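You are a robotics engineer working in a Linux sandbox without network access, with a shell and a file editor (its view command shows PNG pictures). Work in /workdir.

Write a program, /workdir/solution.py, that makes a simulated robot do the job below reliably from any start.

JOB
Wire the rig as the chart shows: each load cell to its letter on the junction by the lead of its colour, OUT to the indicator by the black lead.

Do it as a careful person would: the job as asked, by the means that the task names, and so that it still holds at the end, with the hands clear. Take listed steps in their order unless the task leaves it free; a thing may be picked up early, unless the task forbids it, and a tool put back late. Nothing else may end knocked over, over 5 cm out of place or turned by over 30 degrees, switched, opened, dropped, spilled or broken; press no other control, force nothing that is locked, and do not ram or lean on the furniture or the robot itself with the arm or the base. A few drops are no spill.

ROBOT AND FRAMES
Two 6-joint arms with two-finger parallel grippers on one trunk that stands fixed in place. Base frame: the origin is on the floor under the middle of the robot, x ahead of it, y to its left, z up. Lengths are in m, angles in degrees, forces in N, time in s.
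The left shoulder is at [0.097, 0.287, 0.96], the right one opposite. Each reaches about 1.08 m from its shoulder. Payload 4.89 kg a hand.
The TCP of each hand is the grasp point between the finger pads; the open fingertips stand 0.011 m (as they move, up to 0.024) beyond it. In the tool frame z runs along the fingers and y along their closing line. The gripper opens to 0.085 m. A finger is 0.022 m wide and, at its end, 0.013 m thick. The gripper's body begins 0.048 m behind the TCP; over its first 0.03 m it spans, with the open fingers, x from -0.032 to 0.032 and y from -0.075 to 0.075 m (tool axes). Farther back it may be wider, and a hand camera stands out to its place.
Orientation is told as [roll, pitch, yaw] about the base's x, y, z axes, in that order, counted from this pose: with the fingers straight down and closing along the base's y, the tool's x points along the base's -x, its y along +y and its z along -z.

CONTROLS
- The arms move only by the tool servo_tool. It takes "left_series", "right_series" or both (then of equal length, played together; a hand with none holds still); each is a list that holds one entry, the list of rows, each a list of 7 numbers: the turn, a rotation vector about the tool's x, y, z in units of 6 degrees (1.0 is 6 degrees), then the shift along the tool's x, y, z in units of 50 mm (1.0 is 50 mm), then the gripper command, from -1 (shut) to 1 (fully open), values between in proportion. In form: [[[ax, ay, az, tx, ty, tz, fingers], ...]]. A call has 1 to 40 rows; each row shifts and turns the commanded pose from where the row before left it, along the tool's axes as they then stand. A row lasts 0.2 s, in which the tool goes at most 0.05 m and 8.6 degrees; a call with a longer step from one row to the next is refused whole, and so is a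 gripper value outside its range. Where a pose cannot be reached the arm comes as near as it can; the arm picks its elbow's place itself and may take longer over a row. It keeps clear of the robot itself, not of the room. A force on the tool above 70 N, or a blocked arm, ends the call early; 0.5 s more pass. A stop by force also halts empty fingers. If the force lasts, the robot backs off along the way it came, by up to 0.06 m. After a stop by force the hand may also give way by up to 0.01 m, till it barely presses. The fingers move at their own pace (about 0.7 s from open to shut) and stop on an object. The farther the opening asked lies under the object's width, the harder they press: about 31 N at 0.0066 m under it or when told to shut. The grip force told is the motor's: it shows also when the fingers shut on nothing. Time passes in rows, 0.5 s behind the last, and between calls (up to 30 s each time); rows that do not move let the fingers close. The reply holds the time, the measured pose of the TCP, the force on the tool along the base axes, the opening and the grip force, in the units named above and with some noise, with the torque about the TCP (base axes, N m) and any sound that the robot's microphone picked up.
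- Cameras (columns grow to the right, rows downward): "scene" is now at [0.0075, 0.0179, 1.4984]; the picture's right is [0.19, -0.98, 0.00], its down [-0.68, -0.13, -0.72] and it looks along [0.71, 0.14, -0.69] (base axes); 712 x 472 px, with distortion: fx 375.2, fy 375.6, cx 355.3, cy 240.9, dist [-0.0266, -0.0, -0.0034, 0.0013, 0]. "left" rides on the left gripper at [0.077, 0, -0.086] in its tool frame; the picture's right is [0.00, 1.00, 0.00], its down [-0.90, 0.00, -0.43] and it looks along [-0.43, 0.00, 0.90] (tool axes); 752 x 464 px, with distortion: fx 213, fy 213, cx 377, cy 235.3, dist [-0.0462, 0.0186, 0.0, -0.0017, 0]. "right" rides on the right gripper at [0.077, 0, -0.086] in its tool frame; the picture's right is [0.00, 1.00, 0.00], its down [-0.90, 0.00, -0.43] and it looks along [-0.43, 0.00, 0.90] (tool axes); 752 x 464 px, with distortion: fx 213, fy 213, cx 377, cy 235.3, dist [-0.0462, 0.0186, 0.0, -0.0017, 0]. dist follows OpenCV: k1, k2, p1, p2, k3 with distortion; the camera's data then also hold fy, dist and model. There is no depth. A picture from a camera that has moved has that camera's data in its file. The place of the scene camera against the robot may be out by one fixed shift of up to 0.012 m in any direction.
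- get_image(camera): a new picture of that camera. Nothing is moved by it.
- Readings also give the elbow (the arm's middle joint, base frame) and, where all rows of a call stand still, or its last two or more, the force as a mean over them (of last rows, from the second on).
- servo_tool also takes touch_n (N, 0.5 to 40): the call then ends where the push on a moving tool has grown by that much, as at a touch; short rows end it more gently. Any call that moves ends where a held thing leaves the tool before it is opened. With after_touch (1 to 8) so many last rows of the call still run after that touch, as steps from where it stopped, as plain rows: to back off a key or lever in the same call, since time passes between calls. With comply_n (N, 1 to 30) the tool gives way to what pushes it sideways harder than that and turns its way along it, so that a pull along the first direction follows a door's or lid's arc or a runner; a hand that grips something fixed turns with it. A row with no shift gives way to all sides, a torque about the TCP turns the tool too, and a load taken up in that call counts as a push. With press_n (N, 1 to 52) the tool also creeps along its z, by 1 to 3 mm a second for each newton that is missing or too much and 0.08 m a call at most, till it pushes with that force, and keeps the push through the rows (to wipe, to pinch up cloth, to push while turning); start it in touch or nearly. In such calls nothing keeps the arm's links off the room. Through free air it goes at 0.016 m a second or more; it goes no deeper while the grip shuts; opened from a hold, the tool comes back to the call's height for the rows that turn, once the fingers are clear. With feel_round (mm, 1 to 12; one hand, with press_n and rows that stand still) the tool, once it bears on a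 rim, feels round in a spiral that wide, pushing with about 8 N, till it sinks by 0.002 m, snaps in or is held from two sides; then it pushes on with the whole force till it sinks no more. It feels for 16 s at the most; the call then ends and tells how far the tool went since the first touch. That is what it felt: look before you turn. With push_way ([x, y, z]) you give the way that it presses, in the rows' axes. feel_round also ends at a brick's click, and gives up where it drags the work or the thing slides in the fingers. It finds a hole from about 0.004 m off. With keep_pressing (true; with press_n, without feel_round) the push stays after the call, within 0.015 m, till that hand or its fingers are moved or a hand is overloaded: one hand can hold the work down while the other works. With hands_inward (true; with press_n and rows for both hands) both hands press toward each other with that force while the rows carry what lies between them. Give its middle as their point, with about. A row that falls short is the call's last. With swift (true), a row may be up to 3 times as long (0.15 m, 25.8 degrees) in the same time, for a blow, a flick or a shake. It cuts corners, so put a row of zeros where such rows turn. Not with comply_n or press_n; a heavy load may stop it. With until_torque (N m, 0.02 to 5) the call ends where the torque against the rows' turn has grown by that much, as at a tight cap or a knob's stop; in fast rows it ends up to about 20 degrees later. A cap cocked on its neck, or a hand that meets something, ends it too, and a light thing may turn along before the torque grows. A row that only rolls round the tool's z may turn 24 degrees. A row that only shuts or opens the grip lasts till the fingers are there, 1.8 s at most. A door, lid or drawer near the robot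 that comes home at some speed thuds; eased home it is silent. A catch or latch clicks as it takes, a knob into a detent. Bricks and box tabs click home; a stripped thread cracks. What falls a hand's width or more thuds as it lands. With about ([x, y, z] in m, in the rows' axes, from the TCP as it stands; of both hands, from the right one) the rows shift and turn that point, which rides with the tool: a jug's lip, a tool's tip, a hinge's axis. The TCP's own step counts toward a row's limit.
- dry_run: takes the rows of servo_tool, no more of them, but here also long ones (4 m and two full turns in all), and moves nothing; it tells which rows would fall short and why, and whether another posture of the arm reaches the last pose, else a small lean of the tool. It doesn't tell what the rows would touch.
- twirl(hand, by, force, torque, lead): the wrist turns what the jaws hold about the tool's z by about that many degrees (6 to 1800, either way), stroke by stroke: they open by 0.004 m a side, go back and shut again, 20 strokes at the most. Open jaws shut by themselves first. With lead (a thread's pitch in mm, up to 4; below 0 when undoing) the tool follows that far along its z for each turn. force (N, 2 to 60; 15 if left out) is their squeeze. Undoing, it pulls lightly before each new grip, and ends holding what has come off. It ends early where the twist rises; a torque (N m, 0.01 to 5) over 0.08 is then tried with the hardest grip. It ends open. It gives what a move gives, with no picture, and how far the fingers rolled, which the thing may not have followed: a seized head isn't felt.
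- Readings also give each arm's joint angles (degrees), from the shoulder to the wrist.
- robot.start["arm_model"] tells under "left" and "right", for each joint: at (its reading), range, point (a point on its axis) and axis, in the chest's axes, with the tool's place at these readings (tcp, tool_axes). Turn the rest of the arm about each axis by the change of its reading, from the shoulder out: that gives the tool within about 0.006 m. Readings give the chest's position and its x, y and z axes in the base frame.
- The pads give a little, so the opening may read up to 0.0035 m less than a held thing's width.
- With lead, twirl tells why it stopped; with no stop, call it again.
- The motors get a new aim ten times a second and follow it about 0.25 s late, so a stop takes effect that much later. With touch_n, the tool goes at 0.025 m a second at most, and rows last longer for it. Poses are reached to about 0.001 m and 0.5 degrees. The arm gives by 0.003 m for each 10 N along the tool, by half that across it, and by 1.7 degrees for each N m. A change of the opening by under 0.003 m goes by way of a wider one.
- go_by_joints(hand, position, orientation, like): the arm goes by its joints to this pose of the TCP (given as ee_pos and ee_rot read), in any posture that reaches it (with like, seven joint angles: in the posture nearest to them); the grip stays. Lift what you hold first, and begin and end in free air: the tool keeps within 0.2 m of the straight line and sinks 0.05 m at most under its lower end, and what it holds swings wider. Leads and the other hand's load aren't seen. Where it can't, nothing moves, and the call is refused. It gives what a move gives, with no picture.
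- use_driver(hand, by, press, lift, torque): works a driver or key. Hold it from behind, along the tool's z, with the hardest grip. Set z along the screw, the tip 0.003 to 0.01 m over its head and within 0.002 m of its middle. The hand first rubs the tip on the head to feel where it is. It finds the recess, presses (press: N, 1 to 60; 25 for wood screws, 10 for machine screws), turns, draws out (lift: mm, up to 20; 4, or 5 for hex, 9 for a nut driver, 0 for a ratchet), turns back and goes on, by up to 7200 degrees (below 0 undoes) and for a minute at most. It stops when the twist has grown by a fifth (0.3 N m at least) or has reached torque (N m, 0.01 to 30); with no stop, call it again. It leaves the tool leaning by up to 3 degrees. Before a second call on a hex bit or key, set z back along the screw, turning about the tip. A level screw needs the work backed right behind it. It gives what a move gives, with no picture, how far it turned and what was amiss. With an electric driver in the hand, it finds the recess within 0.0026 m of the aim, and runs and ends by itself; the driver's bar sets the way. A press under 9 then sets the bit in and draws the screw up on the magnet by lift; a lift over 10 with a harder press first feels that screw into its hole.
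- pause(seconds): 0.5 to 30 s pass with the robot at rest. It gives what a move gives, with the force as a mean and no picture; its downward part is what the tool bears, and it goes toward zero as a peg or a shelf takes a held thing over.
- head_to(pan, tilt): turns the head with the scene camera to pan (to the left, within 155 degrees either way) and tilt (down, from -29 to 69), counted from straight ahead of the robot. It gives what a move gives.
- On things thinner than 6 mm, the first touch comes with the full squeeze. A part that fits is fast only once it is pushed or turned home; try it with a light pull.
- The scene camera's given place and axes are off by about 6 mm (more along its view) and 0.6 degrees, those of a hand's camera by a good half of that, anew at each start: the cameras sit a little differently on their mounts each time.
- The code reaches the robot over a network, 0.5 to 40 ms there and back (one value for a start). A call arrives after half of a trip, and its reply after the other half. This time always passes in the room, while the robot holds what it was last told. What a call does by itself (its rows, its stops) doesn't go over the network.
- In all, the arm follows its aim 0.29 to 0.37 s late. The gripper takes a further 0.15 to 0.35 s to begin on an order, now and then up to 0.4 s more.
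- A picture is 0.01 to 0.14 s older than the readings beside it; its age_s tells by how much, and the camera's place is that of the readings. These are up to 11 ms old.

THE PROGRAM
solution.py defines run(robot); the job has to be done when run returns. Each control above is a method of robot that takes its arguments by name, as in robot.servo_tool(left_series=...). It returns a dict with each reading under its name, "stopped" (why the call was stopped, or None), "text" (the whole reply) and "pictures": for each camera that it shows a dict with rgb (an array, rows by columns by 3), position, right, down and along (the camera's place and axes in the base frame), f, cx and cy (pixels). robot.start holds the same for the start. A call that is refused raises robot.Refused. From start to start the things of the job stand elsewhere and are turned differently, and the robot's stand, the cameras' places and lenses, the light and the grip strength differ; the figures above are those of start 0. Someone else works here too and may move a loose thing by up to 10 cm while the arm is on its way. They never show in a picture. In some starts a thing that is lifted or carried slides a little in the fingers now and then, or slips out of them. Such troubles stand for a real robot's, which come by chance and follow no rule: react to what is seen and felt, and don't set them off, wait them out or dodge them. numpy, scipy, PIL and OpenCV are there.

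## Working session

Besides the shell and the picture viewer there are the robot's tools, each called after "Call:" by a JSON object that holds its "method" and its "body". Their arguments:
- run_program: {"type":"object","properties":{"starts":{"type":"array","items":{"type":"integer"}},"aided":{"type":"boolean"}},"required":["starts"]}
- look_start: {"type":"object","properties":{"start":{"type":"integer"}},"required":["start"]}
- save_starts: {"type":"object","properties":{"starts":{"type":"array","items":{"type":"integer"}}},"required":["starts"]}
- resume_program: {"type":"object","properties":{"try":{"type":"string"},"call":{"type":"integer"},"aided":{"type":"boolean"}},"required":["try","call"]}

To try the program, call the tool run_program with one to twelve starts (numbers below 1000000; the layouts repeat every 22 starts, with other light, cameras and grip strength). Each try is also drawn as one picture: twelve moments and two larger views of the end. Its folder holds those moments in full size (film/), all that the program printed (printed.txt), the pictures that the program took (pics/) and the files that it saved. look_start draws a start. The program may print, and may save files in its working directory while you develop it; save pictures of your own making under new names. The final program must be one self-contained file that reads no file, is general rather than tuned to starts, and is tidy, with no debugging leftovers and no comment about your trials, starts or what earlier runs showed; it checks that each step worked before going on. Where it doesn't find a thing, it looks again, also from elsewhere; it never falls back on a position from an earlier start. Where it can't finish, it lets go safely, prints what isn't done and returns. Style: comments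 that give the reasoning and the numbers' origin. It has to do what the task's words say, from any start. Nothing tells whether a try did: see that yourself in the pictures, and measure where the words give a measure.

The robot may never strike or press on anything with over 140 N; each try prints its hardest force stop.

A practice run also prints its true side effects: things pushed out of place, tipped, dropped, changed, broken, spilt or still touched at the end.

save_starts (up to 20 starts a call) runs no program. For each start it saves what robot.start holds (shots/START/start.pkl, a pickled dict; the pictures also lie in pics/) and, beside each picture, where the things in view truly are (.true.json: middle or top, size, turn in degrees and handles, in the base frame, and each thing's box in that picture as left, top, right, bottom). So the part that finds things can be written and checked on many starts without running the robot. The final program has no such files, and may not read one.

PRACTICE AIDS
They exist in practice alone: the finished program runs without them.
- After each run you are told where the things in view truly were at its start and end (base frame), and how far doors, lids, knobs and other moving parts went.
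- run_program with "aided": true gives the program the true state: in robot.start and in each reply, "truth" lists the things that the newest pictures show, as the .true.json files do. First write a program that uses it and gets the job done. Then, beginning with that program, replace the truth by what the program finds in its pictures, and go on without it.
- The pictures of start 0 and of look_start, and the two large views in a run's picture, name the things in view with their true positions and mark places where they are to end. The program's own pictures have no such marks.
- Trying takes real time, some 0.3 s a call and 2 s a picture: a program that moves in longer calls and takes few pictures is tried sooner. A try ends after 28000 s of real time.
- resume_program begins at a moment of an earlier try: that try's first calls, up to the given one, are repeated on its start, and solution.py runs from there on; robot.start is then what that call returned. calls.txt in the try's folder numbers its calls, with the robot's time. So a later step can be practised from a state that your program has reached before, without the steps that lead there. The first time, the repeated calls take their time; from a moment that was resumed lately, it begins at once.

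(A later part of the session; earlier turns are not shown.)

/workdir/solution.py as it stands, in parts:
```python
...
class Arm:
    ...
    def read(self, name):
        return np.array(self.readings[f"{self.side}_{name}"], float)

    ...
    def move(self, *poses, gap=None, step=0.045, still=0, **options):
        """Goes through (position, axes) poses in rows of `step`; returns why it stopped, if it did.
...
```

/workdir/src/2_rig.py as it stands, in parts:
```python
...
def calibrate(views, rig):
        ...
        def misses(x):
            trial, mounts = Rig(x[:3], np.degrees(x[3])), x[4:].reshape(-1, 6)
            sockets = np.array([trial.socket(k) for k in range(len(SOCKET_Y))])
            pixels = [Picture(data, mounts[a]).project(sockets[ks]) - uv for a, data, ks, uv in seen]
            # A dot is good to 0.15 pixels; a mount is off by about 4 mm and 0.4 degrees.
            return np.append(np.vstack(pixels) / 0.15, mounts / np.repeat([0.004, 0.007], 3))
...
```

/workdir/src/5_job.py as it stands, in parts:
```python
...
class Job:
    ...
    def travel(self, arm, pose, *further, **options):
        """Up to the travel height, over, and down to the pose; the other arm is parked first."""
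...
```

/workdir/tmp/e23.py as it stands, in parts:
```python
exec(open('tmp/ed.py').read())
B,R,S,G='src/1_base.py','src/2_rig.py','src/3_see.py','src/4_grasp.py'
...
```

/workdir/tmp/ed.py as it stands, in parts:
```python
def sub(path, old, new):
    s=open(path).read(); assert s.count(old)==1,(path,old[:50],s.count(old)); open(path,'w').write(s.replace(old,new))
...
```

```bash
cd /workdir && sed -i 's/trial, mounts = /guess, mounts = /; s/\[trial\.socket(k)/[guess.socket(k)/' src/2_rig.py && dev/build.sh && A="021_start208:4 021_start208:6 021_start215:10 021_start215:11 021_start209:4 022_start234:5 022_start239:6 019_start164:1" && python3 tmp/t12.py $A 2>&1 | sed -E 's/ [0-9]+\.[0-9] [0-9]+\.[0-9] / /' > tmp/new.txt; mv src src_tmp; cp -r src_022 src; python3 tmp/t12.py $A 2>&1 | sed -E 's/ [0-9]+\.[0-9] [0-9]+\.[0-9] / /' > tmp/old.txt; rm -r src; mv src_tmp src; diff tmp/old.txt tmp/new.txt && echo SAME; cut -c1-200 tmp/new.txt; python3 - <<'EOF'
import ast,builtins
t=ast.parse(open('/workdir/solution.py').read())
defs=set(); uses={}
for n in ast.walk(t):
    if isinstance(n,(ast.FunctionDef,ast.ClassDef)): defs.add(n.name)
    if isinstance(n,ast.Name):
        if isinstance(n.ctx,ast.Store): defs.add(n.id)
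        else: uses[n.id]=uses.get(n.id,0)+1
    if isinstance(n,ast.Attribute): uses[n.attr]=uses.get(n.attr,0)+(isinstance(n.ctx,ast.Load))
    if isinstance(n,ast.arg): defs.add(n.arg)
    if isinstance(n,ast.alias): defs.add(n.asname or n.name)
    if isinstance(n,ast.ExceptHandler) and n.name: defs.add(n.name)
print('unused',sorted(d for d in defs if not uses.get(d)))
print('undefined',sorted({n.id for n in ast.walk(t) if isinstance(n,ast.Name)}-defs-set(dir(builtins))))
print('attr never read',sorted(k for k,v in uses.items() if not v))
EOF
```

```text
1246 solution.py
SAME
021_start208 4 {0, 3} ('begin', 1, array([ -0.047,  -0.257,   0.008, 343.6  ,   0.   ]))     hoist [-0.12 -0.22] [-0.11  0.08] True     plug_in 1

021_start208 6 {0, 1, 3} ('begin', 1, array([-0.015,  0.085,  0.04 ,  0.   ,  0.   ]))     hoist [-0.12 -0.22] [-0.11  0.08] True     plug_in 1

021_start215 10 {0, 1, 2, 3, 4, 5} ('begin', 3, array([-0.103,  0.48 ,  0.008, 44.09 , -0.   ]))     hoist [-0.12 -0.44] [-0.11 -0.23] True     plug_in 6

021_start215 11 {0, 1, 2, 3, 4, 5, 6} ('begin', 3, array([-0.015, -0.231,  0.04 ,  0.   ,  0.   ]))     hoist [-0.12 -0.44] [-0.11 -0.23] True     plug_in 6

021_start209 4 {1, 4} ('begin', 0, array([-0.211, -0.155,  0.008, 54.663, -0.   ]))     hoist [-0.12 -0.14] [-0.11  0.17] True     plug_in 0

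022_start234 5 {3} ('begin', 0, array([-0.015, -0.099,  0.04 ,  0.   ,  0.   ]))     hoist [-0.12 -0.14] [-0.11  0.17] True     plug_in 0

022_start239 6 {0, 3} ('begin', 1, array([ -0.036,  -0.316,   0.008, 318.897,  -0.   ]))     hoist [-0.12 -0.22] [-0.11  0.08] True     plug_in 1

019_start164 1 set() ('set_aside', 3, array([-0.068,  0.112,  0.008, 83.577,  0.   ]))     hoist [-0.06  0.22] [-0.03  0.63] False     hoist [-0.06  0.19] [-0.03  0.6 ] False     hoist [-0.06  0.16] [
unused ['_', '__init__', '__post_init__', 'run']
undefined []
attr never read []
```

```bash
cd /workdir && sed -n '/^# -* the job/,$p' solution.py | sed -n 1,260p
```

```text
# --------------------------------------------------------------------- the job
# Hand poses (point, heading, lean, roll) from which each camera sees several sockets.
SOCKET_VIEWS = {
    "left": [([-0.11, -0.03, 0.14], 0, 45, 0), ([-0.09, 0.03, 0.13], -35, 35, 0), ([-0.10, 0.04, 0.12], 0, 8, 0),
             ([-0.09, -0.10, 0.13], 35, 35, 0), ([-0.09, -0.15, 0.13], 0, 35, -30), ([-0.09, -0.25, 0.12], 0, 35, 30)],
    "right": [([-0.10, -0.28, 0.13], 0, 45, 0), ([-0.09, -0.30, 0.13], 35, 35, 0),
              ([-0.10, -0.22, 0.13], 10, 35, -30), ([-0.11, -0.32, 0.14], 15, 15, 0)]}
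MOST_STEPS = 45                # ten steps do the job if nothing goes wrong
LEAST_HOLD = 0.011             # fingers closer than this hold a boot (8 mm) or less, not a plug
ASIDE_Y = 0.30                 # from here on to the left, no cable of a wired cell comes
JUNCTION_Y = -0.06             # about where the cells end and the junction begins
EDGE_X = -0.26                 # the bench's front edge is 1 cm beyond this
TRAVEL_Z = 0.12                # TCP height at which the hand's wide parts pass over the whole rig


class Job:
    """What is known of the rig and the leads, and the steps that wire them."""

    def __init__(self, robot):
        self.robot = robot
        readings = dict(robot.start)
        self.arms = self.left, self.right = [Arm(robot, side, readings) for side in ("left", "right")]
        self.rig = None
        self.wanted = {}       # socket: colour of the lead that belongs in it
        self.filled = set()    # sockets whose plug is home
        self.entered = set()   # sockets that a plug has been pushed at
        self.active = None     # the arm that is not parked
        self.views, self.plugs = [], []        # of the last survey; the loose plugs by colour
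        self.spots = [[] for _ in COLOURS]     # where each lead's second plug has been laid
        self.tried = []        # (kind of step, its plug), to try something else after a failure

    # ---- getting about
    def park(self, arm):
        """Out to its own side, where it hides nothing from the head and leaves the other arm room."""
        position = arm.base + [0.45, 0.22 * np.sign(arm.base[1]), 0.1]
        arm.move((arm.position + UP * max(position[2] - 0.1 - arm.position[2], 0), arm.axes), (position, tool_axes(0)))
        self.active = None

    def travel(self, arm, pose, *further, **options):
        """Up to the travel height, over, and down to the pose; the other arm is parked first."""
        if self.active not in (None, arm):
            self.park(self.active)
        self.active = arm
        level = self.rig.origin[2] + TRAVEL_Z
        over = [(position + UP * (level - position[2]), axes)
                for position, axes in ((arm.position, arm.axes), pose) if position[2] < level - 0.005]
        return arm.move(*over, pose, *further, **options)

    def carry(self, arm, *poses, **options):
        """A move with a plug in the fingers, which must still be there at its end."""
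        if arm.move(*poses, **options) or arm.read("finger_gap") < LEAST_HOLD:
            raise Setback("the plug slipped out or was held back")

    def let_go(self, arm):
        """Opens just enough to free a plug and draws back, so as not to sweep its neighbours."""
        if arm.gap == 0:
            arm.set_gap(min(max(arm.read("finger_gap") + 0.011, PICK_GAP), FULL_GAP))
        if self.rig.to_rig(arm.position)[2] < 0.08:
            arm.move(backed((arm.position, arm.axes), 0.06), step=0.03)

    def bring_down(self, arm):
        """After a setback, a plug still held above the sockets' height is taken down, not dropped."""
        x, y, z = self.rig.to_rig(arm.position)
        if arm.gap == 0 and arm.read("finger_gap") > LEAST_HOLD and z > 0.065:
            heading = arm.angles(arm.position, arm.axes)[2]
            self.come_down(arm, (self.rig.to_base([np.clip(x, -0.2, -0.09), y, 0.032]), tool_axes(heading)))

    # ---- finding the rig
    def head_pictures(self):
        """Pictures from the head as it stands, then turned further ways (pan, tilt) for as long as they are wanted."""
        for head in (None, (15, 45), (35, 45), (-10, 45), (15, 35)):
            if head:
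                self.left.note(self.robot.head_to(pan=head[0], tilt=head[1]))
            yield Picture(self.robot.get_image(camera="scene")["pictures"]["scene"])

    def find_rig(self):
        """Finds the sockets, and which colour belongs in each."""
        for arm in self.arms:
            self.park(arm)
        for picture in self.head_pictures():
            self.rig = spot_rig(picture)
            cells = self.rig and self.measure_rig()
            if cells:
                break
        else:
            raise Trouble("the rig was not found")
        charts = (read_chart(view, self.rig) for view in itertools.chain([picture], self.head_pictures()))
        letters = next(filter(None, charts), None)
        if not letters:
            raise Trouble("the chart can't be read")
        self.wanted = dict(enumerate(cells + letters + (BLACK, BLACK)))

    def measure_rig(self):
        """Measures the roughly known rig with both hands' cameras; returns the cells' colours, or None."""
        views = []
        for arm in self.arms:
            for point, *angles in SOCKET_VIEWS[arm.side]:
                self.travel(arm, self.rig.pose(point, *angles), gap=FULL_GAP)
                views.append((arm, arm.look()))
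                if len(views) == 1:
                    self.rig = match_row(views[0][1], self.rig)
                    if not self.rig:
                        self.park(arm)
                        return None
        self.park(self.active)
        self.rig, good_views, miss = calibrate(views, self.rig)
        if good_views < 2 or miss > 0.4:       # a sound fit misses by about 0.1 pixels
            return None
        pictures = {arm: Picture(picture.data, arm.mount) for arm, picture in views[::-1]}
        for arm in self.arms:
            arm.balance = colour_balance(pictures[arm], self.rig)
        return read_tags(pictures[self.left], self.rig, self.left.balance)

    # ---- finding plugs
    def free(self, colour):
        """The sockets that still wait for this lead."""
        return [socket for socket, wanted in self.wanted.items() if wanted == colour and socket not in self.filled]

    def anchor(self, colour):
        """A socket that this lead is already in, or None."""
        return next((socket for socket in self.filled if self.wanted[socket] == colour), None)

    def overview(self, arm, x, y, roll=0.0, lean=0.0):
        """A map of the bench from the rig to its front edge, 0.28 m each way from `y`."""
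        self.travel(arm, self.rig.pose([x, y, 0.22], 0, lean, roll), gap=FULL_GAP)
        return TopView(arm.look(), self.rig, arm, [-0.14, y], np.array([0.18, 0.28]), 0.001)

    def seat(self, socket, views):
        """How far (m) the right plug stands out of this socket, or None if it isn't there."""
        shifts = [ring_shift(view.picture, view.balance, self.wanted[socket],
                             self.rig.to_base([-RING_FRONT, SOCKET_Y[socket], SOCKET_Z]), self.rig.axes[:, 0], 0.003)
                  for view in views if abs(view.camera[1] - SOCKET_Y[socket]) < 0.25]
        return min((-shift for shift in shifts if shift is not None and shift > -0.011), default=None)

    def survey(self, wide=False):
        """Looks over the bench: which plugs are home (within 3 mm), and where the others lie.

        A `wide` survey adds views from other places and from the other hand.
        """
        stops = [(self.left, -0.11, 0.47, -8, 8), (self.left, -0.085, 0.2), (self.left, -0.085, 0.0),
                 (self.left, -0.085, -0.22, 15)]
        if wide:
            stops = [(self.left, -0.15, -0.1), (self.left, -0.15, 0.1), (self.left, -0.15, 0.35), *stops,
                     (self.right, -0.1, -0.42)]
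        elif self.rig.to_rig(self.left.position)[1] < 0:
            stops.reverse()
        self.views = [self.overview(*stop) for stop in stops]
        plugs = []
        for socket, colour in self.wanted.items():
            out = self.seat(socket, self.views)
            if socket in self.filled and (out is None or out > 0.003):
                # A cable may just hide it: look from one side before calling it out.
                out = self.seat(socket, [self.overview(self.left, -0.12, max(SOCKET_Y[socket] + 0.08, -0.2), 12)])
                if out is None or out > 0.003:
                    self.filled.remove(socket)
            if socket in self.entered - self.filled and out is not None:
                plugs.append(self.plug_at(socket, out))
        colours = [colour for colour in range(len(COLOURS)) if self.free(colour)]
        # Plugs in their sockets stand 3 cm higher than lying ones, and so seem to lie inside the rig.
        plugs += [plug for view in self.views for plug in find_plugs(view, colours)
                  if plug.centre[0] < -0.005 and view.covers(plug.centre)]
        self.plugs = [[plug for plug in distinct(plugs) if plug.colour == colour][:len(self.free(colour))]
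                      for colour in range(len(COLOURS))]

    def plug_at(self, socket, out=0.0):
        """The plug that is in this socket, or stands so far out of it."""
        return Plug(self.wanted[socket], np.array([-RING_FRONT - out, SOCKET_Y[socket], SOCKET_Z, 0, 0]), 1.0)

    def close_look(self, grasp):
        """Looks at the plug from just above it, since it may have been moved; returns it as it lies now."""
        arm, plug = grasp.arm, grasp.plug
        position, axes = grasp.pose
        # Shifted toward the pin, so that the fingers hide none of the plug.
        poses = [(position + 0.085 * UP + s * self.rig.axes @ direction(plug.pose[3]), axes) for s in (0.025, 0.01, 0)]
        pose = next((p for p in poses if arm.reaches(*p) and clearance(self.rig, self.filled, p, PICK_GAP) > 0.008),
                    backed(grasp.pose, 0.08))
        self.travel(arm, pose, gap=PICK_GAP)
        if plug.view is None:  # it is in a socket
            return plug
        view = TopView(arm.look(), self.rig, arm, plug.centre, np.array([0.085, 0.085]), 0.0005)
        for seen in find_plugs(view, [plug.colour]):
            if np.linalg.norm(seen.centre - plug.centre) < 0.012:
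                return seen
        raise Setback("the plug is no longer there")

    # ---- choosing
    def way(self, plug, socket, arms):
        """The best grasp by which one of the arms can bring this plug home to this socket, or None."""
        others = {k for k in self.filled if np.linalg.norm(self.plug_at(k).centre - plug.centre) > 0.01}
        for arm in arms:
            for grasp in grasps(self.rig, others, arm, plug):
                if entry_roll(self.rig, others, arm, grasp.grip, socket) is not None:
                    return grasp
        return None

    def crowding(self, colour):
        """A measure of how much of other leads lies round a place, from 0 to 1; what is nearer counts for more."""
        things = [view.things_but(colour) * (view.points[..., 0] > EDGE_X) for view in self.views]
        rings = np.arange(0.002, 0.07, 0.002)[:, None, None] * direction(np.arange(0, 360, 6.0))

        def at(spot):
            i = np.argmin([abs(view.camera[1] - spot[1]) for view in self.views])
            return self.views[i].at(spot + rings, things[i]).mean()
        return at

    def clear_spots(self, colour, near, distance):
        """Places for a plug, with their cost: bare, midway between rig and edge, and about so far from `near`.

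        A hanging plug may land 0.1 m off its spot, so the cost rises steeply toward the edge.
        """
        crowding, anchor = self.crowding(colour), self.anchor(colour)
        spots = [np.array([x, y, PLUG_RADIUS])
                 for x, y in itertools.product(np.arange(-0.18, -0.09, 0.02), np.arange(-0.44, 0.45, 0.02))]
        if anchor is not None:
            # With less slack than 0.13 m, the lead would tug at its seated plug.
            seated = self.plug_at(anchor).centre
            spots = [spot for spot in spots if np.linalg.norm(spot - seated) < LEAD_LENGTH[colour] - 0.13]

        def cost(spot):
            off_distance = abs(np.linalg.norm((spot - near)[:2]) - distance)
            return 12 * crowding(spot) + 300 * (spot[0] + 0.12) ** 2 + 5 * off_distance
        return sorted(((cost(spot), spot) for spot in spots), key=lambda item: item[0])

    def steps(self, colour):
        """What can be done for this lead: (cost, kind, plug, arguments), with costs on the scale of a grasp's."""
        plugs, free, anchor = self.plugs[colour], self.free(colour), self.anchor(colour)
        for plug in plugs + ([] if anchor is None else [self.plug_at(anchor)]):
            if anchor is not None and plug in plugs:
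                kind, socket, cost = self.finish, free[0], 0.0
            elif anchor is not None:
                # Laying the lead anew is gentler than shoving other cables off its loose plug.
                kind, socket, cost = self.begin, anchor, 0.9
            else:
                # A lead that was set aside is best lifted by its far plug, which nothing covers.
                kind, socket, cost = self.begin, free[0], float(plug.centre[1] < ASIDE_Y)
            grasp = self.way(plug, socket, self.arms)
            if grasp:
                yield cost + grasp.cost + 0.3 * (grasp.arm is self.right), kind, plug, (grasp, socket)
        # The last resort; each new try takes another hold.
        for plug, arm in itertools.product(plugs, self.arms):
            holds = list(pinches(self.rig, self.filled, arm, plug)) if plug.view else []
            if holds:
                yield 4, self.fetch, plug, (arm, *holds[2 * self.tries(self.fetch, plug) % len(holds)], plug)

    def lies_within(self, colour, right, left):
        """Whether the lead is loose, with its plugs between these y."""
        places = [plug.centre[1] for plug in self.plugs[colour]]
        return self.anchor(colour) is None and bool(places) and right < min(places) and max(places) < left

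    def aside_steps(self, colour):
        """Steps that clear a lead away from before the cells, where other cables would come to cover it."""
        if self.lies_within(colour, JUNCTION_Y, ASIDE_Y):
            socket = self.free(colour)[0]
            for plug in self.plugs[colour]:
                grasp = self.way(plug, socket, [self.left])
                if grasp:
                    # By its front plug, if that can be had: set_aside counts on the way its kink then falls.
                    yield grasp.cost + 12 * plug.centre[0], self.set_aside, plug, (grasp, socket)

    def tries(self, kind, plug):
```

```bash
cd /workdir && python3 - <<'EOF'
exec(open('tmp/ed.py').read())
sub(J,'def travel(self, arm, pose, *further, **options):','def travel(self, arm, pose, gap):')
sub(J,'        return arm.move(*over, pose, *further, **options)','        arm.move(*over, pose, gap=gap)')
sub(J,'''        stops = [(self.left, -0.11, 0.47''','''        # Arm, x, y, roll and lean; the outer ones are rolled outward to see past the arm's reach.
        stops = [(self.left, -0.11, 0.47''')
EOF
grep -n "travel(" src/5_job.py; dev/build.sh; sed -n '/    def tries/,$p' solution.py
```

```text
39:    def travel(self, arm, pose, gap):
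98:                self.travel(arm, self.rig.pose(point, *angles), gap=FULL_GAP)
125:        self.travel(arm, self.rig.pose([x, y, 0.22], 0, lean, roll), gap=FULL_GAP)
178:        self.travel(arm, pose, gap=PICK_GAP)
475:        self.travel(arm, backed(pose, 0.08), gap=gap)
1247 solution.py
    def tries(self, kind, plug):
        """How often this kind of step has been tried on this plug at this place."""
        return sum((kind, plug.colour) == (old_kind, old.colour) and np.linalg.norm(plug.centre - old.centre) < 0.02
                   for old_kind, old in self.tried)

    def leads_to_do(self):
        """The cells' leads from A to C, then the black one.

        But a lead once begun is finished first, and next comes one whose plugs lie
        in front of junction A, where another cable would come to cover them.
        """
        colours = [self.wanted[socket] for socket in (0, 1, 2, OUT)]
        return sorted(filter(self.free, colours), key=lambda colour: (
            colour == BLACK, self.anchor(colour) is None, not self.lies_within(colour, SOCKET_Y[3] - 0.06, JUNCTION_Y)))

    def choose(self):
        """The next step, as (kind, plug, arguments), or None; what has failed before counts as worse."""
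        leads = self.leads_to_do()
        to_clear = leads[1:] if leads and self.anchor(leads[0]) is None else []
        for group in [*map(self.aside_steps, to_clear), *map(self.steps, leads)]:
            options = [(cost + 1.6 * self.tries(kind, plug), kind, plug, arguments)
                       for cost, kind, plug, arguments in group
                       if self.tries(kind, plug) < (2 if kind == self.set_aside else 5)]
            if options:
                return min(options, key=lambda option: option[0])[1:]
        return None

    # ---- handling plugs
    def come_down(self, arm, pose):
        """Lowers the hand to a pose and returns by how much it fell short.

        A long move ends up to 3 mm off, which a short one puts right.  The last 2 cm
        go gently, in case a finger lands on something.
        """
        arm.move(backed(pose, 0.05), backed(pose, 0.03), step=0.03)
        arm.move(backed(pose, 0.02))
        touched = arm.move(backed(pose, 0.018), pose, step=0.004, touch_n=8)
        if not touched and np.linalg.norm(pose[0] - arm.position) > 0.002:
            arm.move(pose, step=0.004, touch_n=8)
        return np.linalg.norm(pose[0] - arm.position)

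    def pick(self, grasp, socket):
        """Takes the plug up and returns its Grip."""
        arm = grasp.arm
        grasp = self.way(self.close_look(grasp), socket, [arm])
        if not grasp:
            raise Setback("the plug can't be taken as it lies")
        position, axes = grasp.pose
        if grasp.landing.any():
            # The fingers slide in 1 mm above the bench, so that a touch means something else.
            self.come_down(arm, (position + grasp.landing + 0.001 * UP, axes))
            arm.move((position + 0.001 * UP, axes), step=0.004, touch_n=12)
            arm.move(grasp.pose, touch_n=8)
        else:
            self.come_down(arm, grasp.pose)
        if np.linalg.norm(position - arm.position) > 0.0035:
            raise Setback("something is in the fingers' way")
        arm.set_gap(0)
        if abs(arm.read("finger_gap") - PLUG_GAP) > 0.002:     # half a cable's thickness
            raise Setback("the fingers did not close on the plug alone")
        # Backward first, which draws the pin out of a socket or from under a cable.
        in_socket = grasp.plug.view is None
        back = position - 0.022 * self.rig.axes @ direction(grasp.plug.pose[3]) + 0.004 * UP * (not in_socket)
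        covered = grasp.landing.any() and clearance(self.rig, self.filled, (back, axes), PLUG_GAP) > 0.003
        if not (in_socket or covered):
            back = position
        self.carry(arm, (back, axes), step=0.006)
        self.carry(arm, backed((back, axes), 0.04), step=0.015)
        return grasp.grip

    def plug_in(self, arm, grip, socket):
        """Brings the held plug to the socket and pushes it in till it snaps home."""
        roll = entry_roll(self.rig, self.filled, arm, grip, socket)
        colour = self.wanted[socket]
        self.entered.add(socket)

        def before(distance, higher=0.0):      # the pin's tip so far before the socket
            return grip.pose(self.rig, [-distance - PIN_TIP, SOCKET_Y[socket], SOCKET_Z + higher], roll=roll)
        level = self.rig.origin[2] + TRAVEL_Z
        rise = [(arm.position + UP * (level - arm.position[2]), arm.axes)] if arm.position[2] < level else []
        self.carry(arm, *rise, before(0.05, 0.055), before(0.03), before(0.02), step=0.025)
        # The plug may have slid in the fingers, so the camera tells how far it stands out of them.
        centre = arm.position + arm.axes @ grip.middle
        slid = ring_shift(arm.look(), arm.balance, colour, centre, self.rig.axes[:, 0], 0.014)
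        if slid is not None:
            # The fingers fix it sideways but let it tip.  The socket takes a pin that is 2 mm off,
            # so further tries go 3.5 mm lower and higher.
            for higher in (0.0, -0.0035, 0.0035) if slid > 0 else (0.0, 0.0035, -0.0035):
                self.carry(arm, before(0.004 + max(slid, 0), higher), step=0.006)
                arm.heard = ""
                # The pin goes in 10 mm with about 9 N; the arm gives by 3 mm meanwhile.
                arm.move(before(0.003 + max(slid, 0), higher), before(-0.016 + min(slid, 0), higher),
                         step=0.002, touch_n=18)
                if "snap" in arm.heard:
                    self.filled.add(socket)
                    return
                self.carry(arm, before(0.008 + max(slid, 0), higher), step=0.006)
            self.carry(arm, before(0.03), step=0.015)
        self.lay_down(arm, grip, socket)
        raise Setback("the plug did not go in")

    def lay_down(self, arm, grip, socket):
        """Puts the held plug on a bare spot near its socket, to take it again from there."""
        for _, spot in self.clear_spots(self.wanted[socket], self.plug_at(socket).centre, 0.1):
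            pose = grip.pose(self.rig, spot)
            if arm.reaches(*pose) and arm.reaches(*backed(pose, 0.1)):
                self.carry(arm, backed(pose, 0.06), step=0.02)
                self.come_down(arm, pose)
                return

    def aloft(self, grip, point, height, heading):
        """The hand with a plug so high over a point.

        High up the pin points up and to the rig: the cable hangs clear of the hand, and the arm reaches farthest.
        """
        share = ramp(height, 0.18, 0.4)
        return grip.pose(self.rig, [*point[:2], height], heading * (1 - share), 50 * share)

    def hoist(self, arm, grip, colour, heading):
        """Lifts the held lead right off the bench; dragged, it would rake up the other leads."""
        y = self.rig.to_rig(arm.position)[1]
        # A lead that was set aside is first drawn to the left, out from under the wired cables.
        y = 0.5 if y > ASIDE_Y else max(y, -0.33)
        self.carry(arm, backed((arm.position, arm.axes), 0.03), step=0.015)
        for place in ([-0.14, y], [-0.14, y - 0.3 * np.sign(y)]):
            low, high = (self.aloft(grip, place, height, heading) for height in (0.18, LEAD_LENGTH[colour] + 0.09))
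            if arm.reaches(*low) and arm.reaches(*high):
                self.carry(arm, low, step=0.015)
                # A lead weighs well under 1 N: if it pulls, it is caught, and is tried from another side.
                caught = arm.move(high, step=0.015, touch_n=6)
                self.carry(arm, low if caught else high, step=0.015)
                if not caught:
                    return
        raise Setback("the lead is caught")

    def laying_path(self, arm, grip, colour, spot, end, heading):
        """Poses that stand a hoisted lead's other plug on `spot` and lay the cable out toward `end`, or None."""
        length = LEAD_LENGTH[colour]
        # The hanging plug passes 6 cm over the bench, touches down, and is tipped over by the cable.
        points = [(spot, length + 0.09), (spot, length + 0.01), (0.65 * spot + 0.35 * end, length - 0.06),
                  (0.25 * spot + 0.75 * end, 0.6 * length), (end, 0.16)]
        path = [self.aloft(grip, point, height, heading) for point, height in points]
        return path if all(arm.reaches(*pose) for pose in path) else None

    def set_aside(self, grasp, socket):
        """Lays a lead out to the left, as far as there is room and reach, with the held plug as a handle."""
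        arm, colour = grasp.arm, grasp.plug.colour
        grip, crowding = self.pick(grasp, socket), self.crowding(colour)
        # The lead keeps the bend that it was stored with, as a kink 0.12 m deep toward the bench's edge.
        shares = np.linspace(0, 1, 21)
        kink = np.outer(0.12 * (1 - np.abs(2 * shares - 1)) ** 1.5, [-1, 0, 0])
        lanes = []
        # The hanging plug may land 0.1 m off, so no lane is nearer to the edge than these.  The best is bare,
        # far out, and at the front, which leaves room for the next lead behind it.
        for x, y in itertools.product((-0.03, -0.07, -0.11), np.arange(0.33, 0.64, 0.03)):
            end = np.array([x, y, PLUG_RADIUS])
            spot = end + [-0.03, 0.02 - LEAD_LENGTH[colour], 0]
            lane = spot + np.outer(shares, end - spot) + kink
            lanes.append((12 * (crowding(end) + max(map(crowding, lane))) + 4 * x - 5 * y, spot, end))
        for _, spot, end in sorted(lanes, key=lambda lane: lane[0]):
            path = self.laying_path(arm, grip, colour, spot, end, 90)
            # It must still be within reach if it rolls or is nudged by a few cm.
            if path and arm.reaches(*backed(grip.pose(self.rig, end + [0.02, 0.02, 0], 70), 0.08)):
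                self.hoist(arm, grip, colour, 90)
                self.carry(arm, *path, step=0.015)
                self.come_down(arm, grip.pose(self.rig, end, 90))
                return
        raise Setback("there is no lane for it")

    def begin(self, grasp, socket):
        """Lifts a lead by one plug, loose or seated, lays the other on a bare spot, and plugs the first in."""
        arm, colour = grasp.arm, grasp.plug.colour
        self.filled.discard(socket)
        grip = self.pick(grasp, socket)
        plans = []
        for k, second in itertools.permutations(self.free(colour)):
            if entry_roll(self.rig, self.filled, arm, grip, k) is not None:
                # 0.18 m of the lead go into its bend out of the socket; more slack would shove the laid plug away.
                for cost, spot in self.clear_spots(colour, self.plug_at(k).centre, LEAD_LENGTH[colour] - 0.18):
                    # Carried back across its own cable, the second plug would twist it into a loop.
                    cost += 0.6 * ((spot[1] - SOCKET_Y[k]) * (SOCKET_Y[second] - SOCKET_Y[k]) < 0)
                    # A spot that was used for this lead before has not served.
                    cost += 0.5 * sum(np.linalg.norm(spot - old) < 0.05 for old in self.spots[colour])
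                    plans.append((cost, spot, k))
        for _, spot, k in sorted(plans, key=lambda plan: plan[0]):
            path = self.laying_path(arm, grip, colour, spot, np.array([-0.11, SOCKET_Y[k], 0]), 0)
            if path:
                self.spots[colour].append(spot)
                self.hoist(arm, grip, colour, 0)
                self.carry(arm, *path, step=0.015)
                socket = k
                break
        self.plug_in(arm, grip, socket)

    def finish(self, grasp, socket):
        """Plugs in a lead's second plug."""
        self.plug_in(grasp.arm, self.pick(grasp, socket), socket)

    def fetch(self, arm, pose, gap, plug):
        """Moves a plug that can't be taken as it lies to a bare spot where it can."""
        free, heading = self.free(plug.colour), plug.pose[3]
        for (_, spot), swing in itertools.product(self.clear_spots(plug.colour, plug.centre, 0.08)[:25],
                                                  (0, -40, -80)):
            swing *= np.sign(wrap(heading))
            spin = turn("z", swing)
            goal = self.rig.to_base(spot) + spin @ (pose[0] - self.rig.to_base(plug.centre)), spin @ pose[1]
            moved = Plug(plug.colour, np.array([*spot, heading + swing, 0]))
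            # Turned farther than 125 degrees from the rig, a plug is at the end of the wrist's range.
            if (abs(wrap(heading + swing)) < 125 and arm.reaches(*goal)
                    and clearance(self.rig, self.filled, goal, PINCH_GAP) > 0.005
                    and all(self.way(moved, socket, self.arms) for socket in free)):
                break
        else:
            raise Setback("there is no room for the plug")
        self.travel(arm, backed(pose, 0.08), gap=gap)
        if self.come_down(arm, pose) > 0.008:
            raise Setback("something is in the fingers' way")
        arm.set_gap(0)
        # Straight out from the rig first, under the plugs and cables that stand out of it.
        out = arm.position + 0.004 * UP - max(plug.centre[0] + 0.07, 0) * self.rig.axes[:, 0]
        self.carry(arm, (out, pose[1]), (goal[0] + 0.008 * UP, goal[1]), step=0.01)
        arm.move(goal, step=0.004, touch_n=6)

    # ---- the whole
    def wire(self):
        """Returns when a survey shows all plugs home; each survey also checks the step before it."""
        self.find_rig()
        for _ in range(MOST_STEPS):
            self.survey()
            leads = self.leads_to_do()
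            if not leads:
                return
            step = self.plugs[leads[0]] and self.choose()
            if not step:
                self.survey(wide=True)
                step = self.choose()
            if not step:
                raise Trouble("no loose plug can be taken")
            kind, plug, arguments = step
            self.tried.append((kind, plug))
            try:
                kind(*arguments)
            except Setback as setback:
                print(f"The {COLOURS[plug.colour]} lead: {setback}; looking again.")
                self.bring_down(self.active)
            self.let_go(self.active)
        raise Trouble("too many steps failed")

    def stand_clear(self):
        """Puts down what is held and takes the hands away from the work."""
        if self.active:
            self.bring_down(self.active)
            self.let_go(self.active)
            self.park(self.active)


def run(robot):
    job = Job(robot)
    try:
        job.wire()
        print("All eight plugs are seen to be home.")
    except (Trouble, robot.Refused) as trouble:
        print(f"Not finished: {trouble}." + ("" if job.wanted else " No lead is wired."))
        for socket in sorted(set(job.wanted) - job.filled):
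            print(f"The {COLOURS[job.wanted[socket]]} lead is not in {SOCKET_NAMES[socket]}.")
    finally:
        job.stand_clear()
```

```bash
cd /workdir && cat src/*.py | cmp - solution.py && echo "final build in place" && md5sum solution.py && cp -r src src_023
```

```text
final build in place
989fc3917f026904a3e966c15c97669e  solution.py
```

Call:
{"method": "run_program", "body": {"starts": [242,243,244,245,246,247,248,249,250,251,252,253]}}

```text
start 242: the program ran to its end; ended at 644 s after 360 calls; force stops 0; side effects: none; picture: runs/023_start242/film.png
truly, at the start (base frame, m): red lead middle [0.668, 0.245, 0.743]; red plug middle [0.657, 0.376, 0.748], turned -33.0 degrees; red plug middle [0.7, 0.348, 0.748], turned -33.0 degrees; black lead middle [0.805, 0.208, 0.743]; black plug middle [0.755, 0.321, 0.748], turned 12.0 degrees; black plug middle [0.806, 0.332, 0.748], turned 12.0 degrees; yellow lead middle [0.763, -0.094, 0.745]; yellow plug middle [0.671, 0.011, 0.748], turned -140.0 degrees; yellow plug middle [0.709, 0.029, 0.748], turned 29.0 degrees; green lead middle [0.727, -0.054, 0.743]; green plug middle [0.771, 0.072, 0.748], turned -35.0 degrees; green plug middle [0.821, 0.043, 0.748], turned 154.0 degrees
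truly, at the end (base frame, m): red lead middle [0.766, 0.166, 0.76]; red plug middle [0.88, 0.28, 0.78], turned 176.0 degrees; red plug middle [0.88, 0.093, 0.78], turned 60.0 degrees; black lead middle [0.762, 0.0, 0.76]; black plug middle [0.88, 0.049, 0.78], turned 90.0 degrees; black plug middle [0.88, -0.055, 0.78], turned 87.0 degrees; yellow lead middle [0.762, 0.316, 0.758]; yellow plug middle [0.88, 0.45, 0.78], turned 87.0 degrees; yellow plug middle [0.88, 0.181, 0.78], turned 72.0 degrees; green lead middle [0.761, 0.252, 0.759]; green plug middle [0.88, 0.365, 0.78], turned -93.0 degrees; green plug middle [0.88, 0.137, 0.78], turned 95.0 degrees; knurled weight top middle [0.3, 0.785, 0.768], turned 90.0 degrees; yellow duster middle [0.765, -0.497, 0.765]
All eight plugs are seen to be home.

start 243: the program ran to its end; ended at 649 s after 365 calls; force stops 0; side effects: none; picture: runs/023_start243/film.png
truly, at the start (base frame, m): red lead middle [0.766, 0.207, 0.745]; red plug middle [0.69, 0.315, 0.748], turned 25.0 degrees; red plug middle [0.736, 0.329, 0.748], turned 23.0 degrees; black lead middle [0.806, 0.268, 0.743]; black plug middle [0.792, 0.39, 0.748], turned -4.0 degrees; black plug middle [0.843, 0.386, 0.748], turned 173.0 degrees; yellow lead middle [0.712, -0.165, 0.743]; yellow plug middle [0.687, -0.029, 0.748], turned 0.0 degrees; yellow plug middle [0.739, -0.029, 0.748], turned 0.0 degrees; green lead middle [0.766, -0.014, 0.743]; green plug middle [0.726, 0.118, 0.748], turned 167.0 degrees; green plug middle [0.775, 0.106, 0.748], turned -13.0 degrees
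truly, at the end (base frame, m): red lead middle [0.764, 0.202, 0.762]; red plug middle [0.88, 0.28, 0.78], turned 89.0 degrees; red plug middle [0.88, 0.093, 0.78], turned 92.0 degrees; black lead middle [0.762, 0.001, 0.76]; black plug middle [0.88, 0.049, 0.78], turned 103.0 degrees; black plug middle [0.88, -0.055, 0.78], turned 86.0 degrees; yellow lead middle [0.762, 0.316, 0.759]; yellow plug middle [0.88, 0.45, 0.78], turned -85.0 degrees; yellow plug middle [0.88, 0.181, 0.78], turned -90.0 degrees; green lead middle [0.775, 0.247, 0.765]; green plug middle [0.88, 0.137, 0.78], turned -90.0 degrees; green plug middle [0.88, 0.365, 0.78], turned 88.0 degrees; yellow duster middle [0.765, -0.497, 0.765]
All eight plugs are seen to be home.

start 244: the program ran to its end; ended at 634 s after 361 calls; force stops 0; side effects: none; picture: runs/023_start244/film.png
truly, at the start (base frame, m): red lead middle [0.702, 0.347, 0.743]; red plug middle [0.663, 0.47, 0.748], turned 6.0 degrees; red plug middle [0.715, 0.475, 0.748], turned 6.0 degrees; black lead middle [0.74, 0.261, 0.744]; black plug middle [0.759, 0.383, 0.748], turned 163.0 degrees; black plug middle [0.808, 0.365, 0.748], turned 159.0 degrees; yellow lead middle [0.675, -0.033, 0.743]; yellow plug middle [0.66, 0.109, 0.748], turned -16.0 degrees; yellow plug middle [0.709, 0.094, 0.748], turned -17.0 degrees; green lead middle [0.869, -0.151, 0.743]; green plug middle [0.811, -0.044, 0.748], turned -144.0 degrees; green plug middle [0.853, -0.014, 0.748], turned 36.0 degrees
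truly, at the end (base frame, m): red lead middle [0.762, 0.188, 0.759]; red plug middle [0.88, 0.28, 0.78], turned 85.0 degrees; red plug middle [0.88, 0.093, 0.78], turned 87.0 degrees; black lead middle [0.762, 0.0, 0.759]; black plug middle [0.88, 0.049, 0.78], turned 66.0 degrees; black plug middle [0.88, -0.055, 0.78], turned -70.0 degrees; yellow lead middle [0.77, 0.313, 0.763]; yellow plug middle [0.88, 0.181, 0.779], turned -95.0 degrees; yellow plug middle [0.88, 0.45, 0.78], turned 84.0 degrees; green lead middle [0.766, 0.271, 0.76]; green plug middle [0.88, 0.365, 0.78], turned 80.0 degrees; green plug middle [0.88, 0.137, 0.78], turned 91.0 degrees; yellow duster middle [0.765, -0.497, 0.765]
All eight plugs are seen to be home.

start 245: the program ran to its end; ended at 639 s after 361 calls; force stops 0; side effects: none; picture: runs/023_start245/film.png
truly, at the start (base frame, m): red lead middle [0.684, 0.251, 0.743]; red plug middle [0.656, 0.373, 0.748], turned -6.0 degrees; red plug middle [0.707, 0.367, 0.748], turned -6.0 degrees; black lead middle [0.741, 0.362, 0.743]; black plug middle [0.729, 0.488, 0.748], turned -35.0 degrees; black plug middle [0.771, 0.458, 0.748], turned -34.0 degrees; yellow lead middle [0.737, 0.078, 0.743]; yellow plug middle [0.713, 0.21, 0.748], turned 7.0 degrees; yellow plug middle [0.764, 0.216, 0.748], turned 7.0 degrees; green lead middle [0.852, -0.045, 0.743]; green plug middle [0.788, 0.065, 0.748], turned -150.0 degrees; green plug middle [0.833, 0.091, 0.748], turned 30.0 degrees
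truly, at the end (base frame, m): red lead middle [0.769, 0.224, 0.76]; red plug middle [0.879, 0.33, 0.779], turned -83.0 degrees; red plug middle [0.88, 0.143, 0.78], turned -86.0 degrees; black lead middle [0.771, 0.013, 0.761]; black plug middle [0.88, 0.099, 0.78], turned -88.0 degrees; black plug middle [0.88, -0.005, 0.781], turned 97.0 degrees; yellow lead middle [0.763, 0.369, 0.756]; yellow plug middle [0.88, 0.5, 0.78], turned -47.0 degrees; yellow plug middle [0.879, 0.231, 0.779], turned -84.0 degrees; green lead middle [0.763, 0.311, 0.758]; green plug middle [0.88, 0.415, 0.78], turned 87.0 degrees; green plug middle [0.88, 0.187, 0.78], turned -89.0 degrees; knurled weight top middle [0.3, 0.835, 0.768], turned 90.0 degrees; yellow duster middle [0.765, -0.447, 0.765]
All eight plugs are seen to be home.

start 246: the program ran to its end; ended at 646 s after 362 calls; force stops 0; side effects: none; picture: runs/023_start246/film.png
truly, at the start (base frame, m): red lead middle [0.718, 0.228, 0.745]; red plug middle [0.659, 0.343, 0.748], turned 15.0 degrees; red plug middle [0.709, 0.356, 0.747], turned 14.0 degrees; black lead middle [0.749, 0.315, 0.743]; black plug middle [0.757, 0.438, 0.748], turned -16.0 degrees; black plug middle [0.807, 0.424, 0.748], turned -15.0 degrees; yellow lead middle [0.729, -0.007, 0.743]; yellow plug middle [0.659, 0.113, 0.748], turned 20.0 degrees; yellow plug middle [0.708, 0.13, 0.748], turned 20.0 degrees; green lead middle [0.829, -0.044, 0.743]; green plug middle [0.796, 0.085, 0.748], turned -179.0 degrees; green plug middle [0.848, 0.088, 0.748], turned 177.0 degrees
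truly, at the end (base frame, m): red lead middle [0.762, 0.19, 0.76]; red plug middle [0.88, 0.28, 0.78], turned -80.0 degrees; red plug middle [0.88, 0.093, 0.78], turned -124.0 degrees; black lead middle [0.762, 0.001, 0.759]; black plug middle [0.88, 0.049, 0.78], turned 69.0 degrees; black plug middle [0.88, -0.055, 0.78], turned 88.0 degrees; yellow lead middle [0.762, 0.316, 0.758]; yellow plug middle [0.88, 0.45, 0.78], turned 95.0 degrees; yellow plug middle [0.88, 0.181, 0.78], turned -87.0 degrees; green lead middle [0.761, 0.252, 0.759]; green plug middle [0.88, 0.365, 0.78], turned -94.0 degrees; green plug middle [0.88, 0.137, 0.78], turned 91.0 degrees; knurled weight top middle [0.3, 0.785, 0.768], turned 90.0 degrees; yellow duster middle [0.765, -0.497, 0.765]
All eight plugs are seen to be home.

start 247: the program ran to its end; ended at 641 s after 361 calls; force stops 0; side effects: none; picture: runs/023_start247/film.png
truly, at the start (base frame, m): red lead middle [0.67, 0.204, 0.743]; red plug middle [0.661, 0.336, 0.748], turned -31.0 degrees; red plug middle [0.705, 0.308, 0.748], turned -32.0 degrees; black lead middle [0.745, 0.256, 0.743]; black plug middle [0.759, 0.379, 0.748], turned -18.0 degrees; black plug middle [0.808, 0.363, 0.748], turned -18.0 degrees; yellow lead middle [0.711, -0.062, 0.743]; yellow plug middle [0.652, 0.063, 0.748], turned 14.0 degrees; yellow plug middle [0.703, 0.076, 0.748], turned 15.0 degrees; green lead middle [0.807, -0.115, 0.743]; green plug middle [0.764, 0.012, 0.748], turned -173.0 degrees; green plug middle [0.815, 0.019, 0.748], turned 10.0 degrees
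truly, at the end (base frame, m): red lead middle [0.765, 0.118, 0.76]; red plug middle [0.88, 0.23, 0.78], turned -98.0 degrees; red plug middle [0.88, 0.043, 0.78], turned 76.0 degrees; black lead middle [0.762, -0.048, 0.76]; black plug middle [0.88, -0.001, 0.78], turned 99.0 degrees; black plug middle [0.88, -0.105, 0.78], turned 90.0 degrees; yellow lead middle [0.762, 0.266, 0.758]; yellow plug middle [0.88, 0.4, 0.78], turned -88.0 degrees; yellow plug middle [0.88, 0.131, 0.78], turned -124.0 degrees; green lead middle [0.761, 0.202, 0.759]; green plug middle [0.88, 0.315, 0.78], turned -72.0 degrees; green plug middle [0.88, 0.087, 0.78], turned -166.0 degrees; yellow duster middle [0.765, -0.547, 0.765]
All eight plugs are seen to be home.

start 248: the program ran to its end; ended at 728 s after 407 calls; force stops 0; side effects: none; picture: runs/023_start248/film.png
truly, at the start (base frame, m): red lead middle [0.694, 0.248, 0.743]; red plug middle [0.674, 0.376, 0.748], turned -3.0 degrees; red plug middle [0.726, 0.373, 0.748], turned -3.0 degrees; black lead middle [0.761, 0.135, 0.743]; black plug middle [0.812, 0.248, 0.748], turned -37.0 degrees; black plug middle [0.854, 0.217, 0.748], turned -36.0 degrees; yellow lead middle [0.756, -0.149, 0.744]; yellow plug middle [0.659, -0.049, 0.748], turned 33.0 degrees; yellow plug middle [0.702, -0.021, 0.747], turned 33.0 degrees; green lead middle [0.842, -0.146, 0.764]; green plug middle [0.792, -0.054, 0.747], turned -163.0 degrees; green plug middle [0.838, -0.04, 0.748], turned 16.0 degrees; yellow duster middle [0.765, -0.547, 0.765]
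truly, at the end (base frame, m): red lead middle [0.762, 0.143, 0.76]; red plug middle [0.88, 0.23, 0.78], turned -112.0 degrees; red plug middle [0.88, 0.043, 0.78], turned 105.0 degrees; black lead middle [0.762, -0.049, 0.759]; black plug middle [0.88, -0.001, 0.78], turned -133.0 degrees; black plug middle [0.879, -0.105, 0.779], turned 74.0 degrees; yellow lead middle [0.764, 0.262, 0.758]; yellow plug middle [0.88, 0.131, 0.78], turned 91.0 degrees; yellow plug middle [0.88, 0.4, 0.78], turned -89.0 degrees; green lead middle [0.781, 0.181, 0.763]; green plug middle [0.88, 0.087, 0.78], turned 90.0 degrees; green plug middle [0.88, 0.315, 0.78], turned -103.0 degrees; yellow duster middle [0.765, -0.547, 0.765]
The green lead: the plug did not go in; looking again.
All eight plugs are seen to be home.

start 249: the program ran to its end; ended at 638 s after 365 calls; force stops 0; side effects: none; picture: runs/023_start249/film.png
truly, at the start (base frame, m): red lead middle [0.723, 0.126, 0.744]; red plug middle [0.683, 0.25, 0.748], turned 7.0 degrees; red plug middle [0.734, 0.252, 0.748], turned 9.0 degrees; black lead middle [0.769, 0.213, 0.743]; black plug middle [0.751, 0.334, 0.748], turned -2.0 degrees; black plug middle [0.803, 0.333, 0.748], turned -4.0 degrees; yellow lead middle [0.679, -0.169, 0.743]; yellow plug middle [0.659, -0.032, 0.748], turned -2.0 degrees; yellow plug middle [0.711, -0.034, 0.748], turned -2.0 degrees; green lead middle [0.8, -0.161, 0.743]; green plug middle [0.813, -0.028, 0.748], turned 163.0 degrees; green plug middle [0.862, -0.043, 0.748], turned -16.0 degrees
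truly, at the end (base frame, m): red lead middle [0.762, 0.14, 0.76]; red plug middle [0.88, 0.23, 0.78], turned 90.0 degrees; red plug middle [0.88, 0.043, 0.78], turned 88.0 degrees; black lead middle [0.762, -0.048, 0.759]; black plug middle [0.88, -0.001, 0.78], turned 90.0 degrees; black plug middle [0.879, -0.105, 0.779], turned 82.0 degrees; yellow lead middle [0.77, 0.256, 0.762]; yellow plug middle [0.88, 0.131, 0.78], turned -90.0 degrees; yellow plug middle [0.88, 0.4, 0.78], turned 92.0 degrees; green lead middle [0.762, 0.211, 0.76]; green plug middle [0.88, 0.315, 0.78], turned -87.0 degrees; green plug middle [0.88, 0.087, 0.78], turned 85.0 degrees; yellow duster middle [0.765, -0.547, 0.765]
All eight plugs are seen to be home.

start 250: the program ran to its end; ended at 649 s after 364 calls; force stops 0; side effects: none; picture: runs/023_start250/film.png
truly, at the start (base frame, m): red lead middle [0.831, 0.392, 0.748]; red plug middle [0.74, 0.481, 0.748], turned -145.0 degrees; red plug middle [0.782, 0.511, 0.748], turned 35.0 degrees; black lead middle [0.753, 0.247, 0.743]; black plug middle [0.797, 0.363, 0.748], turned -33.0 degrees; black plug middle [0.84, 0.334, 0.748], turned -33.0 degrees; yellow lead middle [0.69, -0.114, 0.743]; yellow plug middle [0.653, 0.02, 0.748], turned 5.0 degrees; yellow plug middle [0.705, 0.024, 0.748], turned 5.0 degrees; green lead middle [0.855, -0.098, 0.743]; green plug middle [0.796, 0.014, 0.748], turned -152.0 degrees; green plug middle [0.842, 0.038, 0.748], turned 28.0 degrees
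truly, at the end (base frame, m): red lead middle [0.761, 0.187, 0.762]; red plug middle [0.88, 0.28, 0.78], turned -90.0 degrees; red plug middle [0.88, 0.093, 0.78], turned -88.0 degrees; black lead middle [0.762, 0.001, 0.76]; black plug middle [0.88, 0.049, 0.78], turned -89.0 degrees; black plug middle [0.88, -0.055, 0.78], turned 88.0 degrees; yellow lead middle [0.762, 0.316, 0.757]; yellow plug middle [0.879, 0.45, 0.779], turned 84.0 degrees; yellow plug middle [0.88, 0.181, 0.78], turned 89.0 degrees; green lead middle [0.762, 0.26, 0.759]; green plug middle [0.88, 0.365, 0.78], turned -89.0 degrees; green plug middle [0.88, 0.137, 0.78], turned 107.0 degrees; yellow duster middle [0.765, -0.497, 0.765]
All eight plugs are seen to be home.

start 251: the program ran to its end; ended at 651 s after 369 calls; force stops 0; side effects: none; picture: runs/023_start251/film.png
truly, at the start (base frame, m): red lead middle [0.743, 0.399, 0.743]; red plug middle [0.702, 0.512, 0.748], turned 23.0 degrees; red plug middle [0.75, 0.532, 0.748], turned 23.0 degrees; black lead middle [0.795, 0.212, 0.743]; black plug middle [0.776, 0.334, 0.748], turned -3.0 degrees; black plug middle [0.828, 0.331, 0.748], turned -1.0 degrees; yellow lead middle [0.719, -0.043, 0.743]; yellow plug middle [0.681, 0.09, 0.748], turned 5.0 degrees; yellow plug middle [0.733, 0.095, 0.748], turned 6.0 degrees; green lead middle [0.864, -0.002, 0.743]; green plug middle [0.833, 0.123, 0.748], turned -174.0 degrees; green plug middle [0.877, 0.135, 0.748], turned 11.0 degrees
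truly, at the end (base frame, m): red lead middle [0.764, 0.249, 0.759]; red plug middle [0.88, 0.33, 0.78], turned 91.0 degrees; red plug middle [0.88, 0.143, 0.78], turned 89.0 degrees; black lead middle [0.762, 0.048, 0.759]; black plug middle [0.88, 0.099, 0.78], turned -88.0 degrees; black plug middle [0.88, -0.005, 0.78], turned 90.0 degrees; yellow lead middle [0.762, 0.368, 0.758]; yellow plug middle [0.88, 0.5, 0.78], turned -88.0 degrees; yellow plug middle [0.88, 0.231, 0.78], turned 56.0 degrees; green lead middle [0.762, 0.307, 0.759]; green plug middle [0.88, 0.415, 0.78], turned 89.0 degrees; green plug middle [0.88, 0.187, 0.78], turned 92.0 degrees; knurled weight top middle [0.3, 0.835, 0.768], turned 90.0 degrees; yellow duster middle [0.765, -0.447, 0.765]
All eight plugs are seen to be home.

start 252: the program ran to its end; ended at 725 s after 402 calls; force stops 0; side effects: none; picture: runs/023_start252/film.png
truly, at the start (base frame, m): red lead middle [0.716, 0.262, 0.743]; red plug middle [0.665, 0.38, 0.748], turned 12.0 degrees; red plug middle [0.715, 0.391, 0.748], turned 12.0 degrees; black lead middle [0.841, 0.269, 0.743]; black plug middle [0.827, 0.392, 0.748], turned -5.0 degrees; black plug middle [0.878, 0.387, 0.748], turned -5.0 degrees; yellow lead middle [0.746, -0.07, 0.745]; yellow plug middle [0.677, 0.051, 0.748], turned 19.0 degrees; yellow plug middle [0.724, 0.066, 0.748], turned 17.0 degrees; green lead middle [0.778, -0.087, 0.744]; green plug middle [0.828, 0.037, 0.748], turned -32.0 degrees; green plug middle [0.872, 0.008, 0.748], turned -34.0 degrees
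truly, at the end (base frame, m): red lead middle [0.762, 0.188, 0.76]; red plug middle [0.88, 0.28, 0.78], turned 89.0 degrees; red plug middle [0.88, 0.093, 0.78], turned 91.0 degrees; black lead middle [0.762, 0.0, 0.76]; black plug middle [0.88, 0.049, 0.78], turned 93.0 degrees; black plug middle [0.88, -0.055, 0.78], turned 95.0 degrees; yellow lead middle [0.771, 0.304, 0.763]; yellow plug middle [0.88, 0.181, 0.78], turned -90.0 degrees; yellow plug middle [0.88, 0.45, 0.78], turned -88.0 degrees; green lead middle [0.761, 0.257, 0.764]; green plug middle [0.88, 0.137, 0.78], turned -91.0 degrees; green plug middle [0.879, 0.365, 0.781], turned -85.0 degrees; yellow duster middle [0.765, -0.497, 0.765]
The green lead: the plug did not go in; looking again.
All eight plugs are seen to be home.

start 253: the program ran to its end; ended at 675 s after 382 calls; force stops 0; side effects: none; picture: runs/023_start253/film.png
truly, at the start (base frame, m): red lead middle [0.7, 0.405, 0.743]; red plug middle [0.669, 0.53, 0.748], turned 2.0 degrees; red plug middle [0.721, 0.532, 0.748], turned 2.0 degrees; black lead middle [0.845, 0.342, 0.743]; black plug middle [0.834, 0.466, 0.748], turned -7.0 degrees; black plug middle [0.885, 0.459, 0.748], turned -6.0 degrees; yellow lead middle [0.675, 0.083, 0.743]; yellow plug middle [0.684, 0.226, 0.748], turned -35.0 degrees; yellow plug middle [0.726, 0.196, 0.748], turned -35.0 degrees; green lead middle [0.859, 0.106, 0.743]; green plug middle [0.812, 0.228, 0.748], turned -164.0 degrees; green plug middle [0.862, 0.242, 0.748], turned 16.0 degrees
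truly, at the end (base frame, m): red lead middle [0.762, 0.288, 0.76]; red plug middle [0.88, 0.38, 0.78], turned -92.0 degrees; red plug middle [0.88, 0.193, 0.78], turned 86.0 degrees; black lead middle [0.762, 0.102, 0.76]; black plug middle [0.88, 0.149, 0.78], turned 89.0 degrees; black plug middle [0.88, 0.045, 0.78], turned 89.0 degrees; yellow lead middle [0.764, 0.405, 0.76]; yellow plug middle [0.88, 0.55, 0.78], turned -18.0 degrees; yellow plug middle [0.88, 0.281, 0.78], turned 89.0 degrees; green lead middle [0.762, 0.357, 0.758]; green plug middle [0.88, 0.465, 0.78], turned 81.0 degrees; green plug middle [0.88, 0.237, 0.78], turned -74.0 degrees; knurled weight top middle [0.3, 0.885, 0.768], turned 90.0 degrees
The yellow lead: something is in the fingers' way; looking again.
All eight plugs are seen to be home.
```

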